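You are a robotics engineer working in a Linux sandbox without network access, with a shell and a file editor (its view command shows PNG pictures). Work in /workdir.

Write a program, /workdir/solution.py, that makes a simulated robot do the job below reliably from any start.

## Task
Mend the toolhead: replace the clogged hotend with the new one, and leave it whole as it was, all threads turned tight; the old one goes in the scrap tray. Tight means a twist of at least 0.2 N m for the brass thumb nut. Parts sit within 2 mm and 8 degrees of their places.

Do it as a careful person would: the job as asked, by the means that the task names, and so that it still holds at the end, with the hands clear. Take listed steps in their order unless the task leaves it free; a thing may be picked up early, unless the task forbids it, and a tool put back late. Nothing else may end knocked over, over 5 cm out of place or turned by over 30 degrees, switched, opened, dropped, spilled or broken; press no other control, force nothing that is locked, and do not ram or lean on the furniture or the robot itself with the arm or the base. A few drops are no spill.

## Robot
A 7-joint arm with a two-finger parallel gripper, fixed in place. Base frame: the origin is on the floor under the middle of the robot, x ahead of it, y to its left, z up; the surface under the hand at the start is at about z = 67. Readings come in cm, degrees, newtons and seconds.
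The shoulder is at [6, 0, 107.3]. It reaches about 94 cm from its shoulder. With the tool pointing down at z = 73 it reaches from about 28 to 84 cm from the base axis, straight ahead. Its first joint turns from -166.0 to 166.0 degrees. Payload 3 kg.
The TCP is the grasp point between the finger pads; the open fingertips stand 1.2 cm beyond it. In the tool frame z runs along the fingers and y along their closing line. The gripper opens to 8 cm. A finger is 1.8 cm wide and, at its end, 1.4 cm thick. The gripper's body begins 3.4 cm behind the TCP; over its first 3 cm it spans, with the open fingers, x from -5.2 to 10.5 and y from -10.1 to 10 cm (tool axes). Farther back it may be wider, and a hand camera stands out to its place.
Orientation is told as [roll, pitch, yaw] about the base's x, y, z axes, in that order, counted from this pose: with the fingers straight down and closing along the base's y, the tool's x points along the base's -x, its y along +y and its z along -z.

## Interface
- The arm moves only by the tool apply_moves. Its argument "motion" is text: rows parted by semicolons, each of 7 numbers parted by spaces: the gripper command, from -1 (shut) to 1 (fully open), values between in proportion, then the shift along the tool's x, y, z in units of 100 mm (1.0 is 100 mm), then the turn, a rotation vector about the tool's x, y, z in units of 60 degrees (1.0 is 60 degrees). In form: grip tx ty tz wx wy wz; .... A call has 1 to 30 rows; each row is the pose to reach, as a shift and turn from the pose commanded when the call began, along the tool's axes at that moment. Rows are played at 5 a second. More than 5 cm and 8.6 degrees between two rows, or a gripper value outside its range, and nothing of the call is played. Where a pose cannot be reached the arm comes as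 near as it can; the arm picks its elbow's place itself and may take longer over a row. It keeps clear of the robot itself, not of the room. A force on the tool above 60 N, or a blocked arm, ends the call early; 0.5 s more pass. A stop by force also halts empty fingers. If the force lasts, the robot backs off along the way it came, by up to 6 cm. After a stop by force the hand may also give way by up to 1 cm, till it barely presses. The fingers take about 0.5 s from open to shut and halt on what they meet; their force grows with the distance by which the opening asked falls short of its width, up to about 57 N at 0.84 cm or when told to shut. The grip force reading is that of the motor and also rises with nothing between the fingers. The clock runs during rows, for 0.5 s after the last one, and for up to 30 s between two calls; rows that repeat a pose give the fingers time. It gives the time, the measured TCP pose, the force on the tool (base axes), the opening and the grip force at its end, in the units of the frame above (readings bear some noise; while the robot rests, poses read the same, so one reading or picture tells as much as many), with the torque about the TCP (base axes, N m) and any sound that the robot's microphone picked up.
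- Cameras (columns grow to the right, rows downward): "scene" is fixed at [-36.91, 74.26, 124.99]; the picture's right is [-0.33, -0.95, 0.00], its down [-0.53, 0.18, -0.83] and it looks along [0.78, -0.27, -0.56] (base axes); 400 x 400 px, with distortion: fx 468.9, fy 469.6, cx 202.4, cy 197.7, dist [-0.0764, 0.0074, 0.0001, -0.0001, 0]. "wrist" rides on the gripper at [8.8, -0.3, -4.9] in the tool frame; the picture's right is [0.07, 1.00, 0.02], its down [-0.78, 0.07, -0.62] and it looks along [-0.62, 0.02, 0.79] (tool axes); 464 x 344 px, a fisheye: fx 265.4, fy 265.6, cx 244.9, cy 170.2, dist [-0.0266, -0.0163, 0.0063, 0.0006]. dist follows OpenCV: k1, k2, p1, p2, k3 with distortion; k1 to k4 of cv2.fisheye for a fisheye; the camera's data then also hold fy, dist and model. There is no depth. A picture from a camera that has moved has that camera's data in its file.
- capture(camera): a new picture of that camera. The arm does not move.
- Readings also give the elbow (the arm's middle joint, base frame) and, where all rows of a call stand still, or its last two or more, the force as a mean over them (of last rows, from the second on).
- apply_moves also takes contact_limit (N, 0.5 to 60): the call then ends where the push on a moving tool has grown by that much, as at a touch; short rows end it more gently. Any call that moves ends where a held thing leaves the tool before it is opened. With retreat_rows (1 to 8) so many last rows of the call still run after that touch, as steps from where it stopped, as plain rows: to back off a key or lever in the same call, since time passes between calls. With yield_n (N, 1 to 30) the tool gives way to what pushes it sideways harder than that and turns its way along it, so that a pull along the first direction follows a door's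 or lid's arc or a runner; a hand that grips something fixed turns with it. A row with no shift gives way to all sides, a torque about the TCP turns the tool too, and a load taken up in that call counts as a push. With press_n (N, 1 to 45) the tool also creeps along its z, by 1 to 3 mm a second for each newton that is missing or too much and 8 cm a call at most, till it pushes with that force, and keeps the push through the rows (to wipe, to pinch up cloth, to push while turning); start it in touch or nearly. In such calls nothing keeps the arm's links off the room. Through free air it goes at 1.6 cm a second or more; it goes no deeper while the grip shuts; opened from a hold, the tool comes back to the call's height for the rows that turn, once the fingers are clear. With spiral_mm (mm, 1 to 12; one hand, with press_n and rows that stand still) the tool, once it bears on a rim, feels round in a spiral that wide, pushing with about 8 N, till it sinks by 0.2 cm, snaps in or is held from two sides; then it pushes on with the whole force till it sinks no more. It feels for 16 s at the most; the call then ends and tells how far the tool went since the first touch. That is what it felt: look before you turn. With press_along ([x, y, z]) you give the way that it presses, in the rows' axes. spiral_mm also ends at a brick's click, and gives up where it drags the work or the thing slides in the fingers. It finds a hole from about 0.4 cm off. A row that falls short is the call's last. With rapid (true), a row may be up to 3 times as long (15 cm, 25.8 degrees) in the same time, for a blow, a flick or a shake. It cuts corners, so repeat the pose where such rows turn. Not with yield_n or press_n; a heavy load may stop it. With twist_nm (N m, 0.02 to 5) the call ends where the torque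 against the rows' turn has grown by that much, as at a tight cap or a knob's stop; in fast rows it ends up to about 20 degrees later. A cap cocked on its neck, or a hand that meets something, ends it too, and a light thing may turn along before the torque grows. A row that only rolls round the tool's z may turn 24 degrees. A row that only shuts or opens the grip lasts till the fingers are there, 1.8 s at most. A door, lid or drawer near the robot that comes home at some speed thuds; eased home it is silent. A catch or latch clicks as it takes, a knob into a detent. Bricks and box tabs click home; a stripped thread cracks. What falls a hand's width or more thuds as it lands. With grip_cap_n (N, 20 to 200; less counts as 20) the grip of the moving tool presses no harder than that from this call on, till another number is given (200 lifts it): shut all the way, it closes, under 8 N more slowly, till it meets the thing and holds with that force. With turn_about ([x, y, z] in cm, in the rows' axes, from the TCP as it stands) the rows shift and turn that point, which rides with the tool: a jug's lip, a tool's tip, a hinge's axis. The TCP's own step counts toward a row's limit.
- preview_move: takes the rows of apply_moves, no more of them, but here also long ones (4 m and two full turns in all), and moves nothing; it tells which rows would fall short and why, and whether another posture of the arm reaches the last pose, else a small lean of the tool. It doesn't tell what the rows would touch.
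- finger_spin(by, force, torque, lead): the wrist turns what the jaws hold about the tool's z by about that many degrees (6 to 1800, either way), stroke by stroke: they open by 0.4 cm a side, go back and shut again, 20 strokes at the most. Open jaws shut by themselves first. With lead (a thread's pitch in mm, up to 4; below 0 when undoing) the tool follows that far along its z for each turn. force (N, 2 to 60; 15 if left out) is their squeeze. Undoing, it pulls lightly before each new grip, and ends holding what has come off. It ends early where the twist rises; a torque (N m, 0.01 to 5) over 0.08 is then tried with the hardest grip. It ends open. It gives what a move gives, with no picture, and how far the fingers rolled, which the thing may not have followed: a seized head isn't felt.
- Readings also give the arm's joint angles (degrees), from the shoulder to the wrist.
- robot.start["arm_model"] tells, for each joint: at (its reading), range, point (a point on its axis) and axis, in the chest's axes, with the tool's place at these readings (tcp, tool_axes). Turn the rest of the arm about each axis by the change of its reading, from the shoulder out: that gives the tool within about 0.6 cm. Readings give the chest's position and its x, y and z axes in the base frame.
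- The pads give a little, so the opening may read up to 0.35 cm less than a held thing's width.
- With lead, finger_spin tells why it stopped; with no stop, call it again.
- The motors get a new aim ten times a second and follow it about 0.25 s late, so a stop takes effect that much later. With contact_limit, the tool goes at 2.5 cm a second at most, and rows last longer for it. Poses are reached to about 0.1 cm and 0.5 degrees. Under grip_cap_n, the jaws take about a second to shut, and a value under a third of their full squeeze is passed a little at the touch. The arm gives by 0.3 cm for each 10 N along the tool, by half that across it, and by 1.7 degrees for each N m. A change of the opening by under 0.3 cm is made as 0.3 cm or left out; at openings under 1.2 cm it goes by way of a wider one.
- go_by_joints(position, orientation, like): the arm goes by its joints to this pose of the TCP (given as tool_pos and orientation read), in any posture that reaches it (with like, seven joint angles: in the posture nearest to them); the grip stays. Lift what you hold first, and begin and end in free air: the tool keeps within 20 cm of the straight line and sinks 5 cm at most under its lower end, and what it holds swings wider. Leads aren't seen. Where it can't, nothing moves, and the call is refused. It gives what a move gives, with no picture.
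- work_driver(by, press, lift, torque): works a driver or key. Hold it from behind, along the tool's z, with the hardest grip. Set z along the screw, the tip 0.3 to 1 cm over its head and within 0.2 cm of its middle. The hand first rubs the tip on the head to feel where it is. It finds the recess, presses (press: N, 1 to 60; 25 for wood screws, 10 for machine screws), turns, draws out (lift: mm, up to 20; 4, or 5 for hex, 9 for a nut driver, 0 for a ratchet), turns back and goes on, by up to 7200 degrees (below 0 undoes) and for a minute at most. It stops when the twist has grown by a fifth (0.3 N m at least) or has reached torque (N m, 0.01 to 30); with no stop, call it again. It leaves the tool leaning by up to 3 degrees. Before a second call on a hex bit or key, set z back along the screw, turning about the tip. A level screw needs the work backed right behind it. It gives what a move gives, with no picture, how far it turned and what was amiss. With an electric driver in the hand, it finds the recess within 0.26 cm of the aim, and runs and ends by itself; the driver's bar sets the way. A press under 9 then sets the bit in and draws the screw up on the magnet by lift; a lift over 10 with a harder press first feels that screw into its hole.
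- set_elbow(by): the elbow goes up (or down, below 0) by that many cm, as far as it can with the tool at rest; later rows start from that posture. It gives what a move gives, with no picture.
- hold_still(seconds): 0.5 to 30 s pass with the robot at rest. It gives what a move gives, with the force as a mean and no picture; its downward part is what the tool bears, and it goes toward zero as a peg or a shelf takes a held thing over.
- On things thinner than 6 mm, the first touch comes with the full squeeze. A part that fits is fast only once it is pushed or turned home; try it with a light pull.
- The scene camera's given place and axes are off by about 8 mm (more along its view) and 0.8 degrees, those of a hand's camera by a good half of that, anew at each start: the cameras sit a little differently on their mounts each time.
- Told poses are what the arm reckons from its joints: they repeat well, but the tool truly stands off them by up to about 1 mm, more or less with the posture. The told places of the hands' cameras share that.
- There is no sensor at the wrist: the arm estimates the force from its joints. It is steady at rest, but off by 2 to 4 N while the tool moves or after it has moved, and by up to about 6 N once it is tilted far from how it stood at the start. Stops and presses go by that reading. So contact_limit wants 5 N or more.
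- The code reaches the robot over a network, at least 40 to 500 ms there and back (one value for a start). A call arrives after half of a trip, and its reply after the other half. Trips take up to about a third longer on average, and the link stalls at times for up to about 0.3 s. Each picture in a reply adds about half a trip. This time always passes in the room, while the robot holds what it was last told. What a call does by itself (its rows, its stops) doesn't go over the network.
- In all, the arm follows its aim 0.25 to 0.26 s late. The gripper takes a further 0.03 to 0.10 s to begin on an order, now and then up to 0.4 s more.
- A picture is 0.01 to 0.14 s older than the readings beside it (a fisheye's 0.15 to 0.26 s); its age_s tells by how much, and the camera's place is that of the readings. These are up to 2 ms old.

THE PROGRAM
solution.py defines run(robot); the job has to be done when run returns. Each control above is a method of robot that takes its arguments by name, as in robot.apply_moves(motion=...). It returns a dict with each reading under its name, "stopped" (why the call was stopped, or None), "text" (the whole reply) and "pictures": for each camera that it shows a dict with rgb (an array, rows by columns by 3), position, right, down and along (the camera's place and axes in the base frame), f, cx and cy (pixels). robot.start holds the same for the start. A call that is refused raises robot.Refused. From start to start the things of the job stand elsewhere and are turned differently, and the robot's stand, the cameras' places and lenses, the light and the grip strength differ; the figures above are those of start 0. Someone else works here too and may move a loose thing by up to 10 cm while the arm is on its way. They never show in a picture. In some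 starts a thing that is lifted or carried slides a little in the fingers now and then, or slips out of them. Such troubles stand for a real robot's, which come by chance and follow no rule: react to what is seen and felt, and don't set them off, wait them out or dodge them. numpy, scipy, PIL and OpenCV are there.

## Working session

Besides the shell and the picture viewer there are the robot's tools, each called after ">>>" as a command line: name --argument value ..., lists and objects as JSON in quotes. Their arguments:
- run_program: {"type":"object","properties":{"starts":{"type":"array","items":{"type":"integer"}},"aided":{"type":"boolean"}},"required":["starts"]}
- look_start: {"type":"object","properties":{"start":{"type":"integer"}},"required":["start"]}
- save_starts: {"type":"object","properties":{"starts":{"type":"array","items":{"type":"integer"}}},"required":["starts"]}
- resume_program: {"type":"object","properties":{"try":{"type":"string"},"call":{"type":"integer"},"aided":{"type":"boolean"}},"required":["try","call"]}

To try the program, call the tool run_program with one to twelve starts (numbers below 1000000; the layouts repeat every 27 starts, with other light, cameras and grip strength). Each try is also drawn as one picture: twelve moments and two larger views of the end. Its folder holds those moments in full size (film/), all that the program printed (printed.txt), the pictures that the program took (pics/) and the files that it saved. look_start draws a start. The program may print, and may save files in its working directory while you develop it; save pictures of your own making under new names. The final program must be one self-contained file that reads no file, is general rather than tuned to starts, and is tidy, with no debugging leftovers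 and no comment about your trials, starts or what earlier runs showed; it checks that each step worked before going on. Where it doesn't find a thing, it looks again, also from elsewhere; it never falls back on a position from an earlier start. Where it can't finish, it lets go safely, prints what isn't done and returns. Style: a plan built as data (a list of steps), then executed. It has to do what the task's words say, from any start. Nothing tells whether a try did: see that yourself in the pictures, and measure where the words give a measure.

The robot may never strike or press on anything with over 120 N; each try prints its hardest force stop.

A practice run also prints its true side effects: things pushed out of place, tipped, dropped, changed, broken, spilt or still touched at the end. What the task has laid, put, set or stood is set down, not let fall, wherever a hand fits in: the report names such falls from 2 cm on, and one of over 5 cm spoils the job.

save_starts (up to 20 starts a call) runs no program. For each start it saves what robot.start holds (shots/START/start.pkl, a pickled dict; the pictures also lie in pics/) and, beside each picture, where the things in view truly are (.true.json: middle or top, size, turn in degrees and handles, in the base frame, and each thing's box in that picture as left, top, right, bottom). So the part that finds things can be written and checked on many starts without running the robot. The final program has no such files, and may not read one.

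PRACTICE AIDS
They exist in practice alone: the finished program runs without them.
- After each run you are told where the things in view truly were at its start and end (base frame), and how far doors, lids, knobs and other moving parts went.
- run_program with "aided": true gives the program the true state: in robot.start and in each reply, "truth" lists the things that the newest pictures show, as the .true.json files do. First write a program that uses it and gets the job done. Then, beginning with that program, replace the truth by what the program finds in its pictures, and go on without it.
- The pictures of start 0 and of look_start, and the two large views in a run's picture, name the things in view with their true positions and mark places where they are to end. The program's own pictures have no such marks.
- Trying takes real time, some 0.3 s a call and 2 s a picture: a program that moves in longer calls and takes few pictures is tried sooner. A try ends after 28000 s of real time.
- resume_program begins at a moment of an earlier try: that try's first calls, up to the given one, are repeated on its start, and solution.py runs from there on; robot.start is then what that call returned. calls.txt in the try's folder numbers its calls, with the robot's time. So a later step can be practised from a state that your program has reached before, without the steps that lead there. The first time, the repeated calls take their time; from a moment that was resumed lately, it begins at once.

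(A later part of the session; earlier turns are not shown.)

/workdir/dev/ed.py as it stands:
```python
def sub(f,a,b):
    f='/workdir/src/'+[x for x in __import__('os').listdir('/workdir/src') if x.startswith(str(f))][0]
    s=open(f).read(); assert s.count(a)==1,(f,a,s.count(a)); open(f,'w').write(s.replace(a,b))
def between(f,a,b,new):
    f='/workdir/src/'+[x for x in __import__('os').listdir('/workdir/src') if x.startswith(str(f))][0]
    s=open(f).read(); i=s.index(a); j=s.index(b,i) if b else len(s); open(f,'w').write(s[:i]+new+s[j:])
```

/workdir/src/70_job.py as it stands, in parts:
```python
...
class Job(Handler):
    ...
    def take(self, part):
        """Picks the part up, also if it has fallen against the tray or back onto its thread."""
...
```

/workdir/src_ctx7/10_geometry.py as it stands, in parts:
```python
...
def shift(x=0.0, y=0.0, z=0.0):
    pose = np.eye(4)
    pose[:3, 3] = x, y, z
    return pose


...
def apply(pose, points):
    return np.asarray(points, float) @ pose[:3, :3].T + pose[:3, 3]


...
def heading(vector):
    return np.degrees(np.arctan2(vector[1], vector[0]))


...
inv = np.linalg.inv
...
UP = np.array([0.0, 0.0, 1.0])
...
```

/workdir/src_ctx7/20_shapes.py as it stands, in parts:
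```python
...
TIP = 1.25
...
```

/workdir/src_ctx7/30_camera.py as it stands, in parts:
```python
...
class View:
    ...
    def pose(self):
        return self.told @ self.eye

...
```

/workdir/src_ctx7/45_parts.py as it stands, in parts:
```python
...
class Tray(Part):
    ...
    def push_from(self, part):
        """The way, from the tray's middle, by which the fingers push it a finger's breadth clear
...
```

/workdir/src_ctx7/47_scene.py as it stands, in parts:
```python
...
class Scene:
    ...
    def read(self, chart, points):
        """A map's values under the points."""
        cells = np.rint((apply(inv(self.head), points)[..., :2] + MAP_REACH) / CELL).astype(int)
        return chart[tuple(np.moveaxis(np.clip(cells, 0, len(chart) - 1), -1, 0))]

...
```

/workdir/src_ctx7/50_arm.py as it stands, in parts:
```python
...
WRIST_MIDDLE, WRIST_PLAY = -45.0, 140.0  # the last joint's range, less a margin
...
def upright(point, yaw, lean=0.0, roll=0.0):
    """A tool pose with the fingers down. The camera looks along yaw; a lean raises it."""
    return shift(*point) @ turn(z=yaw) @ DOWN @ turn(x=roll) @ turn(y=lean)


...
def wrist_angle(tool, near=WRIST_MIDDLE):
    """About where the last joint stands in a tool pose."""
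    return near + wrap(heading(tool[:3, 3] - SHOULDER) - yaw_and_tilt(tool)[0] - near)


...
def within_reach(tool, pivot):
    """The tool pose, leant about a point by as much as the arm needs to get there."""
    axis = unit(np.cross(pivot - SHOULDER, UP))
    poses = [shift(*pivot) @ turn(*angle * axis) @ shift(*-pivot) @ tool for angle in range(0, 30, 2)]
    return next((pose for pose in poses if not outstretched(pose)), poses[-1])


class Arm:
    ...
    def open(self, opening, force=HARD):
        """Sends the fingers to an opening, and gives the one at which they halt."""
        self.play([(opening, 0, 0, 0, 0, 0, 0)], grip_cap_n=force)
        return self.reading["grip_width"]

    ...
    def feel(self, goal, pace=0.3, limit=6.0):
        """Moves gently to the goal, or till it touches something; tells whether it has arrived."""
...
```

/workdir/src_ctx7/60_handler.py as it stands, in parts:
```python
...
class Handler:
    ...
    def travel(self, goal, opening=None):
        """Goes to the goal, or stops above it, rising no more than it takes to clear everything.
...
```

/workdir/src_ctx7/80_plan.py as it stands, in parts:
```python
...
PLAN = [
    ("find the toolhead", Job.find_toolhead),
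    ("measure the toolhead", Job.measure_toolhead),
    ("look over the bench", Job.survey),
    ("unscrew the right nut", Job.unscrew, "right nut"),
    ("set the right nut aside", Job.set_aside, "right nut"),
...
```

View /tmp/m.png

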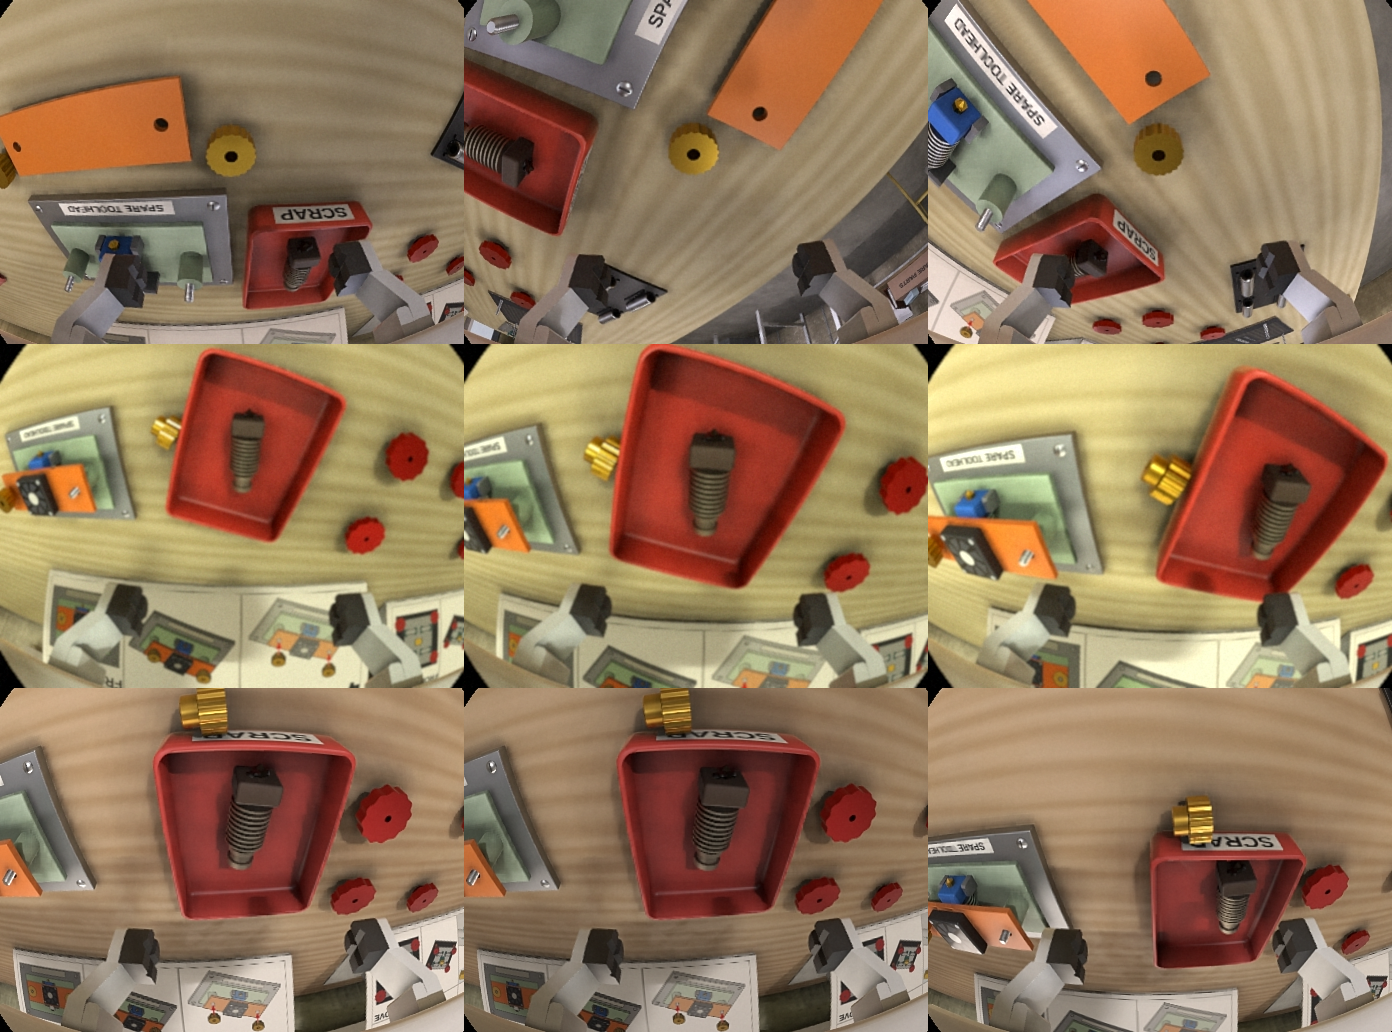

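```bash
cd /workdir && awk '$1>=712 && $1<=729' runs/037_start206/log.txt | cut -c1-250;  awk '$1>=757 && $1<=780' runs/037_start206/log.txt | grep -v refine | cut -c1-250; echo; awk '$1>=845 && $1<=853' runs/037_start207/log.txt | cut -c1-250;  awk '$1>=880 && $1<=900' runs/037_start207/log.txt | grep -v refine| cut -c1-250; grep 'est scrap' runs/037_start20[67]/log.txt | cut -c1-150 | tail -22
```

```text
 712.7     . 401 hold_ [-2.53 20.26 14.57] 120.1 [0.1 0.2] F [2.3, -0.9, 0.7] T 0.05 w 7.99 0.10 [ 88  38   8  84  -6  58 -68]  
 712.7 aim off [ 0.04 -0.   -0.01] [-0.04  0.22  0.07]
 712.7 shot 68
 712.7 refine scrap tray False [-0.53 -0.42  0.16 -0.84 -2.29 -4.5 ] [0.65 0.74 0.48] 2.44
 712.7 refine scrap tray False [-0.61 -0.52  0.27 -1.44 -2.09  5.85] [0.75 0.86 0.45] 2.54
 712.7 refine scrap tray False [ -0.63  -0.65   0.36  -0.12  -1.1  -13.04] [0.89 0.48 0.74] 1.11
 712.7 refine scrap tray False [-0.6  -0.51  0.27 -1.35 -2.37 15.68] [0.74 0.83 0.46] 2.72
 712.7 refine scrap tray False [ 0.26  0.28 -2.3   0.74 -1.7  -3.43] [0.71 0.84 0.63] 1.85
 712.7 refine scrap tray False [ 0.27  0.27 -2.32 -1.45 -2.03  5.94] [0.78 0.81 0.47] 2.49
 712.7 refine scrap tray False [  0.27   0.17  -2.24   0.2   -0.79 -13.  ] [0.83 0.46 0.75] 0.82
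 712.7 refine scrap tray False [ 0.28  0.27 -2.32 -1.31 -2.25 15.78] [0.78 0.79 0.47] 2.59
 712.7 refine scrap tray False [ 0.   -0.7   0.27 -1.52 -1.88 -4.07] [0.75 0.85 0.46] 2.41
 712.7 refine scrap tray False [ 0.01 -0.7   0.27 -1.45 -2.1   5.83] [0.76 0.86 0.45] 2.55
 712.7 refine scrap tray False [ -0.05  -0.79   0.34  -1.63  -0.4  -13.1 ] [0.81 0.81 0.65] 1.67
 712.7 refine scrap tray False [ 0.01 -0.7   0.27 -1.28 -2.3  15.75] [0.74 0.84 0.46] 2.62
 712.7 refine scrap tray False [-0.21  0.41 -2.26 -1.63 -1.86 -4.05] [0.77 0.82 0.47] 2.48
 712.7 refine scrap tray False [-0.21  0.41 -2.25 -1.49 -2.05  5.91] [0.78 0.81 0.48] 2.53
 712.7 refine scrap tray False [ -0.23   0.29  -2.18   0.31  -1.17 -13.09] [0.9  0.43 0.73] 1.21
 712.7 refine scrap tray False [-0.19  0.43 -2.25 -1.42 -2.44 15.6 ] [0.74 0.79 0.46] 2.82
 712.7 refine scrap tray False [ 0.52 -0.22  0.27 -1.53 -1.86 -4.05] [0.75 0.85 0.46] 2.40
 712.7 refine scrap tray False [ 0.52 -0.22  0.27 -1.43 -2.07  5.87] [0.75 0.85 0.46] 2.51
 712.7 refine scrap tray False [  0.48  -0.24   0.27  -1.03  -1.32 -13.64] [0.79 0.86 0.45] 1.67
 712.7 refine scrap tray False [ 0.53 -0.22  0.27 -1.35 -2.36 15.69] [0.73 0.83 0.46] 2.72
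 712.7 refine scrap tray False [-0.31  0.18 -2.11 -2.94 -0.67 -3.78] [0.6  0.81 0.43] 3.01
 712.7 refine scrap tray False [-0.53  0.14 -2.21 -1.45 -2.08  5.88] [0.77 0.82 0.47] 2.53
 712.7 refine scrap tray False [-0.52  0.14 -2.21 -1.35 -2.38 15.68] [0.76 0.81 0.47] 2.73
 712.7 refine scrap tray False [ -0.51   0.04  -2.15   0.6   -1.33 -13.11] [0.88 0.42 0.81] 1.45
 712.7 refine scrap tray True [-0.04  0.14 -0.09 -0.92 -0.42 -0.96] [0.76 0.84 0.46] 2.42
 712.7   est scrap tray [-1.83 19.02  1.66] true [-1.57 19.07  1.55] err [-0.26 -0.05  0.11] dyaw -0.12 tilt 1.45 [78.2, 81.2]
 712.7 grip left nut 1204.51 0.60 (array([ 0.,  0., -1.]), array([0.  , 0.  , 1.33]), np.float64(1.2000000000000002), array([30.81,  7.1 , -0.  ]))
 724.7     . 403 apply [-1.87 18.97  5.16] 72.5 [ 0.4 -1.3] F [-0.9, -0.4, 1.8] T 0.12 w 1.49 0.10 [ 95  45  -2  88   1  46 -24]  
 726.7     . 404 apply [-1.86 19.05  3.98] 72.7 [ 0.4 -1.2] F [0.9, -0.9, 1.4] T 0.08 w 1.49 0.00 [ 94  46  -2  88   1  45 -25] stopped in row 7: the force on the tool changed by as much as was asked; the commanded pose now lies on the row's line, as
 728.0     . 405 apply [-1.86 19.03  3.98] 72.7 [ 0.4 -1.2] F [1.6, 0.0, 2.2] T 0.10 w 1.49 0.30 [ 94  46  -2  88   1  45 -24] stopped in row 3: the force on the tool changed by as much as was asked; the commanded pose now lies on the row's line, as 
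 728.0 PRINT start the left nut: there is no room for the fingers at the left nut
 728.0 ===== start the left nut
 728.9     . 406 apply [-1.85 19.    4.9 ] 72.7 [ 0.3 -1.3] F [0.8, -1.3, -0.8] T 0.10 w 1.49 0.00 [ 94  45  -2  88   1  46 -24]  
 757.8     . 423 hold_ [-0.27 19.05 14.57] -0.0 [0. 0.] F [1.6, -0.6, -0.1] T 0.12 w 7.99 0.00 [104  40 -15  82  12  59  42]  
 757.8 aim off [ 0.01  0.03 -0.01] [-0.   -0.   -0.03]
 757.8 shot 74
 757.8   est scrap tray [-1.86 19.02  1.65] true [-1.57 19.07  1.55] err [-0.28 -0.06  0.1 ] dyaw -0.16 tilt 2.11 [78.2, 81.2]
 757.8 grip left nut 2057.56 0.77 (array([-1.,  0., -0.]), array([0.  , 0.  , 1.33]), np.float64(1.2000000000000002), array([-8.73, 28.92, -0.  ]))
 762.8     . 425 apply [-1.9  18.98  5.12] 72.9 [ 0.  -1.9] F [2.3, -0.6, -0.6] T 0.11 w 1.52 0.00 [ 94  45  -2  88   0  46 -24]  
 764.6     . 426 apply [-1.9  19.04  4.  ] 72.6 [ 0.1 -1.8] F [1.4, -1.0, 0.5] T 0.05 w 1.52 0.00 [ 96  46  -3  88   2  45 -24] stopped in row 6: the force on the tool changed by as much as was asked; the commanded pose now lies on the row's line, as
 765.9     . 427 apply [-1.89 19.03  4.  ] 72.6 [ 0.1 -1.8] F [2.1, -1.4, 1.6] T -0.04 w 1.52 0.10 [ 96  46  -3  88   1  45 -24] stopped in row 3: the force on the tool changed by as much as was asked; the commanded pose now lies on the row's line, a
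 765.9 PRINT start the left nut: there is no room for the fingers at the left nut
 765.9 ===== start the left nut
 766.9     . 428 apply [-1.94 19.01  4.88] 72.6 [ 0.  -1.9] F [2.0, -1.1, -0.1] T 0.01 w 1.52 0.10 [ 96  45  -3  88   1  46 -24]  
 770.1     . 429 apply [-2.53 12.24  8.55] -0.2 [-0.2  0. ] F [1.7, -1.4, 0.7] T 0.14 w 7.99 0.10 [105  35 -17 102  13  45  37]  
 771.3     . 430 hold_ [-2.55 12.26  8.58] -0.0 [-0.3  0. ] F [1.9, -2.2, 0.4] T 0.17 w 7.99 0.10 [105  35 -17 102  13  45  37]  
 771.3 aim off [-0.02 -0.01 -0.01] [-0.21 -0.21 -0.03]
 771.3 shot 75
 771.3   est left nut [-3.47 13.05  1.27] true [-3.48 12.97  1.35] err [ 0.01  0.08 -0.08] dyaw 179.16 tilt 94.71 [77.7, 81.3]
 771.3 grip left nut 2112.80 0.84 (array([-0.97,  0.  , -0.26]), array([-0.55, -0.  ,  1.33]), np.float64(1.2000000000000002), array([-24.17,  26.09,  -0.  ]))
 776.2     . 432 apply [-1.88 18.98  5.03] 72.6 [-0.2 -1.9] F [1.7, -0.5, 0.7] T 0.13 w 1.45 0.10 [ 95  45  -3  88   0  46 -24]  
 778.0     . 433 apply [-1.89 19.02  4.  ] 72.5 [-0.1 -2. ] F [1.5, -1.1, 0.7] T 0.07 w 1.45 0.00 [ 95  46  -2  88   0  45 -24] stopped in row 6: the force on the tool changed by as much as was asked; the commanded pose now lies on the row's line, as
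 779.3     . 434 apply [-1.87 19.06  4.  ] 72.5 [-0.2 -1.8] F [0.8, -1.1, 1.8] T 0.02 w 1.45 0.00 [ 95  46  -2  88   0  45 -24] stopped in row 3: the force on the tool changed by as much as was asked; the commanded pose now lies on the row's line, as
 779.3 PRINT start the left nut: there is no room for the fingers at the left nut
 779.3 ===== start the left nut

 845.4     . 455 hold_ [ 1.64 18.62 13.71] 0.2 [ 3.7 -4.6] F [0.8, -0.3, -0.8] T -0.14 w 7.99 0.00 [ 89  66 -10  51  11  58  35]  
 845.4 aim off [ 0.01 -0.04  0.  ] [-0.1  -0.05  0.2 ]
 845.4 shot 81
 845.4 refine scrap tray False [-0.37 -0.69  0.44  0.27  2.24  3.23] [0.7] 2.26
 845.4 refine scrap tray False [-0.33 -0.65  0.22  1.4  -0.72 -6.42] [0.78] 1.58
 845.4 refine scrap tray False [-0.36 -0.69  0.44  0.08  2.27 13.23] [0.7] 2.27
 845.4 refine scrap tray False [ -0.11  -0.58  -0.35   1.02  -8.57 -14.47] [0.52] 8.60
 845.4 refine scrap tray False [ 0.28  0.51 -1.62 -2.85  6.99 12.6 ] [0.61] 7.53
 845.4 refine scrap tray False [ 0.41  0.61 -2.06 -1.06  3.03  3.17] [0.7] 3.21
 845.4 refine scrap tray False [-0.02  0.07 -0.34 -5.99 14.77 19.11] [0.36] 15.86
 845.4 refine scrap tray False [  0.47   0.65  -2.32  -0.44   0.26 -16.38] [0.74] 0.51
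 845.4 refine scrap tray True [-0.14  0.1  -0.07 -0.08 -0.42 -0.16] [0.78] 0.48
 845.4   est scrap tray [ 1.24 19.72  1.55] true [ 1.3  19.76  1.46] err [-0.05 -0.04  0.09] dyaw -0.49 tilt 0.48 [69.5, 72.3]
 845.4 grip left nut 1652.80 0.73 (array([ 0.77, -0.  , -0.64]), array([-0.55,  0.  ,  1.33]), np.float64(1.2000000000000002), array([ 40.27, -23.71,   0.  ]))
 849.3     . 457 apply [ 1.03 19.53  5.58] -1.5 [ 8.3 -9.3] F [0.1, -1.4, 0.0] T -0.18 w 1.44 0.10 [ 92  71 -11  56  16  41  35]  
 851.6     . 458 apply [ 1.08 19.57  3.98] -1.5 [ 8.3 -9.2] F [0.3, -2.1, 2.3] T -0.22 w 1.44 0.30 [ 91  74 -11  54  15  41  35] stopped in row 8: the force on the tool changed by as much as was asked; the commanded pose now lies on the row's line, a
 853.0     . 459 apply [ 1.13 19.59  3.93] -1.5 [ 8.3 -9.2] F [-1.1, -1.8, 1.6] T -0.18 w 1.44 0.00 [ 91  74 -11  53  15  41  35] stopped in row 4: the force on the tool changed by as much as was asked; the commanded pose now lies on the row's line, 
 853.0 PRINT start the left nut: there is no room for the fingers at the left nut
 853.0 ===== start the left nut
 880.8     . 477 hold_ [ 1.6  18.84 13.71] 0.1 [ 3.7 -4.5] F [-0.4, 0.2, -0.1] T -0.16 w 7.99 0.10 [ 89  66 -10  50  10  58  36]  
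 880.8 aim off [-0.04 -0.01  0.  ] [-0.18  0.01  0.1 ]
 880.8 shot 87
 880.8   est scrap tray [ 1.28 19.73  1.53] true [ 1.3  19.76  1.46] err [-0.01 -0.04  0.07] dyaw -0.48 tilt 1.42 [69.5, 72.3]
 880.8 grip left nut 1905.36 0.68 (array([-1.  ,  0.  ,  0.09]), array([0.  , 0.  , 1.33]), np.float64(1.2000000000000002), array([ 24.63, -17.27,  -0.  ]))
 884.2     . 479 apply [ 1.13 19.52  5.76] -1.5 [  8.9 -10. ] F [-0.4, -1.3, 0.3] T -0.21 w 1.55 0.10 [ 91  71 -10  58  15  40  35]  
 886.6     . 480 apply [ 1.08 19.56  3.87] -1.4 [ 8.8 -9.9] F [0.9, -1.8, 0.6] T -0.15 w 1.55 0.60 [ 91  74 -10  55  14  39  35] stopped in row 9: the force on the tool changed by as much as was asked; the commanded pose now lies on the row's line, a
 887.9     . 481 apply [ 1.18 19.64  3.82] -1.4 [ 8.8 -9.9] F [-0.2, -2.1, 0.6] T -0.29 w 1.55 0.00 [ 91  74 -10  54  14  40  36] stopped in row 3: the force on the tool changed by as much as was asked; the commanded pose now lies on the row's line, 
 889.3     . 482 apply [ 1.15 19.59  3.72] -1.4 [  9.1 -10.1] F [0.2, -1.5, 1.5] T -0.16 w 1.55 0.10 [ 91  74 -10  55  14  39  35] stopped in row 4: the force on the tool changed by as much as was asked; the commanded pose now lies on the row's line,
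 889.3 PRINT start the left nut: there is no room for the fingers at the left nut
 889.3 ===== start the left nut
 890.3     . 483 apply [ 1.09 19.53  5.66] -1.4 [  9.1 -10.1] F [0.5, -2.1, 0.8] T -0.15 w 1.55 0.10 [ 91  70 -10  58  14  39  35]  
 892.1     . 484 apply [-4.68 16.51  8.52] 0.1 [ 0.  -0.4] F [1.1, 0.4, 0.3] T -0.12 w 7.99 0.20 [ 94  59 -11  71  12  50  36]  
 893.2     . 485 hold_ [-4.65 16.55  8.53] 0.1 [-0.1 -0.3] F [-0.1, -0.3, -0.4] T -0.14 w 7.99 0.20 [ 94  59 -11  71  12  51  36]  
 893.2 aim off [-0.04 -0.   -0.04] [ 0.14 -0.28  0.06]
 893.2 shot 88
 893.2   est left nut [-6.12 17.49  1.07] true [-6.2  17.49  1.26] err [ 0.08 -0.   -0.2 ] dyaw -0.97 tilt 91.86 [69.2, 72.2]
 893.2 grip left nut 2185.07 0.82 (array([-1.  ,  0.  ,  0.09]), array([0.  , 0.  , 1.33]), np.float64(1.2000000000000002), array([ 24.71, -17.17,  -0.  ]))
 896.0     . 487 apply [ 1.13 19.58  5.66] -1.5 [ 9.1 -9.9] F [0.0, -2.9, 1.2] T -0.30 w 1.48 0.10 [90 71 -9 57 13 39 36]  
 898.6     . 488 apply [ 1.13 19.57  3.7 ] -1.4 [ 9.2 -9.9] F [-0.9, -2.7, 2.3] T -0.20 w 1.52 0.90 [90 74 -9 55 13 39 36] stopped in row 10: the force on the tool changed by as much as was asked; the commanded pose now lies on the row's line, as far
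 900.0     . 489 apply [ 1.18 19.59  3.7 ] -1.4 [ 9.2 -9.9] F [-0.5, -1.9, 3.4] T -0.22 w 1.52 0.00 [90 74 -9 55 13 39 36] stopped in row 4: the force on the tool changed by as much as was asked; the commanded pose now lies on the row's line, as far 
 900.0 PRINT start the left nut: there is no room for the fingers at the left nut
 900.0 ===== start the left nut
runs/037_start206/log.txt:  74.1   est scrap tray [-1.7  18.83  1.3 ] true [-1.71 18.79  1.55] err [ 0.01  0.04 -0.25] dyaw -0.13 tilt 0.00 [78.2, 81.
runs/037_start206/log.txt: 700.9   est scrap tray [-1.84 19.02  1.67] true [-1.57 19.07  1.55] err [-0.27 -0.05  0.12] dyaw -0.09 tilt 1.59 [78.2, 81.
runs/037_start206/log.txt: 712.7   est scrap tray [-1.83 19.02  1.66] true [-1.57 19.07  1.55] err [-0.26 -0.05  0.11] dyaw -0.12 tilt 1.45 [78.2, 81.
runs/037_start206/log.txt: 757.8   est scrap tray [-1.86 19.02  1.65] true [-1.57 19.07  1.55] err [-0.28 -0.06  0.1 ] dyaw -0.16 tilt 2.11 [78.2, 81.
runs/037_start206/log.txt: 809.6   est scrap tray [-1.85 19.03  1.64] true [-1.57 19.07  1.55] err [-0.28 -0.04  0.09] dyaw -0.08 tilt 2.06 [78.2, 81.
runs/037_start207/log.txt:  65.9   est scrap tray [ 1.44 16.03  1.3 ] true [ 1.37 15.87  1.46] err [ 0.07  0.15 -0.16] dyaw -0.15 tilt 0.00 [69.5, 72.
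runs/037_start207/log.txt: 402.0   est scrap tray [ 1.18 17.75  1.59] true [ 1.3  17.78  1.46] err [-0.12 -0.03  0.13] dyaw 0.10 tilt 0.66 [69.5, 72.3
runs/037_start207/log.txt: 412.7   est scrap tray [ 1.21 17.56  1.72] true [ 1.3  17.78  1.46] err [-0.09 -0.23  0.26] dyaw 0.14 tilt 2.44 [69.5, 72.3
runs/037_start207/log.txt: 845.4   est scrap tray [ 1.24 19.72  1.55] true [ 1.3  19.76  1.46] err [-0.05 -0.04  0.09] dyaw -0.49 tilt 0.48 [69.5, 72.
runs/037_start207/log.txt: 880.8   est scrap tray [ 1.28 19.73  1.53] true [ 1.3  19.76  1.46] err [-0.01 -0.04  0.07] dyaw -0.48 tilt 1.42 [69.5, 72.
```

```bash
cd /workdir && cat > /tmp/e.py <<'E'
exec(open('dev/ed.py').read())
between(45,'    def push_from(self, part):',None,'''    def push_from(self, part):
        """Where the fingertips set in, inside the far wall, and the way that they push the tray
        to get it a finger's breadth clear of the part; None if that does not lie against it."""
        points = apply(inv(self.pose) @ part.pose, part.shape.skin)
        gaps = (np.abs(points) - self.corner)[:, :2]
        gap, axis = gaps.max(1).min(), np.argmax(gaps.mean(0))
        if not -1.2 < gap < 1.8:
            return None
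        away = -np.sign(points.mean(0)) * np.eye(3)[axis]
        return (apply(self.pose, away * (self.corner - 1.8) + UP * (self.corner - 1.0)),
                self.pose[:3, :3] @ away * (3.2 - max(gap, 0)))
''')
between(70,'        if push is not None:','    def take(self, part):','''        if push is not None:
            tips, way = push
            tool = min((within_reach(upright(tips + TIP * UP, heading(way) + yaw), tips) for yaw in (0, 180)),
                       key=lambda pose: abs(wrist_angle(pose) - WRIST_MIDDLE))
            self.travel(shift(z=2.0) @ tool, 2.6)
            self.arm.feel(tool)
            self.arm.feel(shift(*way[:2], 0.2) @ self.arm.aim, 0.4, 12)

''')
s=open('src/10_geometry.py').read()
open('src/10_geometry.py','w').write('''"""Replaces the clogged hotend of a 3D printer's toolhead.

The hand's camera finds each thing by its colours, and measures it by fitting a model of its shape
to the edges in the pictures. The job is the list PLAN at the end of this file: every step checks
its own result, and is tried again after a setback.
"""

'''+s)
E
python /tmp/e.py; cat dev/x_target.py; dev/build.sh dev
```

```text
# dev: puts things in awkward places, to practise the recovery
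_rng = np.random.default_rng(); _T = set()
def _once(k): return k not in _T and not _T.add(k)
def _drop(job):
    w = job.arm.opening; job.arm.open(job.width + 1.2); job.arm.move(shift(z=2.5) @ job.arm.aim); job.arm.open(w); log('PRINT DROP')
_aside, _set_down, _thread = Handler.set_aside, Handler.set_down, Job.on_thread
def set_aside(self, part):
    if part.name == 'right nut' and _once('r'):
        self.arm.move(shift(z=-0.9) @ self.arm.aim); _drop(self)
    return _aside(self, part)
def on_thread(self, pull):
    r = _thread(self, pull)
    if not r and 'r' in _T and pull > 0.42 and self.scene.parts['right nut'].pose[2, 3] < self.scene.bench + 3 and _once('l'): _drop(self)
    return r
def set_down(self, place):
    part = self.held
    if part.name == 'clogged hotend' and _once('c'):
        bin_ = self.scene.parts['scrap tray']
        sides = [bin_.pose @ turn(z=90 * k) @ shift(_rng.uniform(-2, 2), bin_.corner[(k + 1) % 2] + 1.35, 3.6) for k in range(4)]
        sides.sort(key=lambda p: apply(inv(self.scene.head), p[:3, 3]) @ [_rng.choice([0.3, 2]) * 0 + 0.6, 1, 0])
        p = sides[_rng.integers(2)]
        tool = max((p @ turn(z=y) @ inv(self.grip) for y in (0, 180)), key=comfortable)
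        self.travel(within_reach(tool, p[:3, 3])); _drop(self); self.check_hold()
    return _set_down(self, place)
Handler.set_aside, Handler.set_down, Job.on_thread = set_aside, set_down, on_thread
PLAN[4] = (PLAN[4][0], set_aside, 'right nut')

1666 solution.py
```

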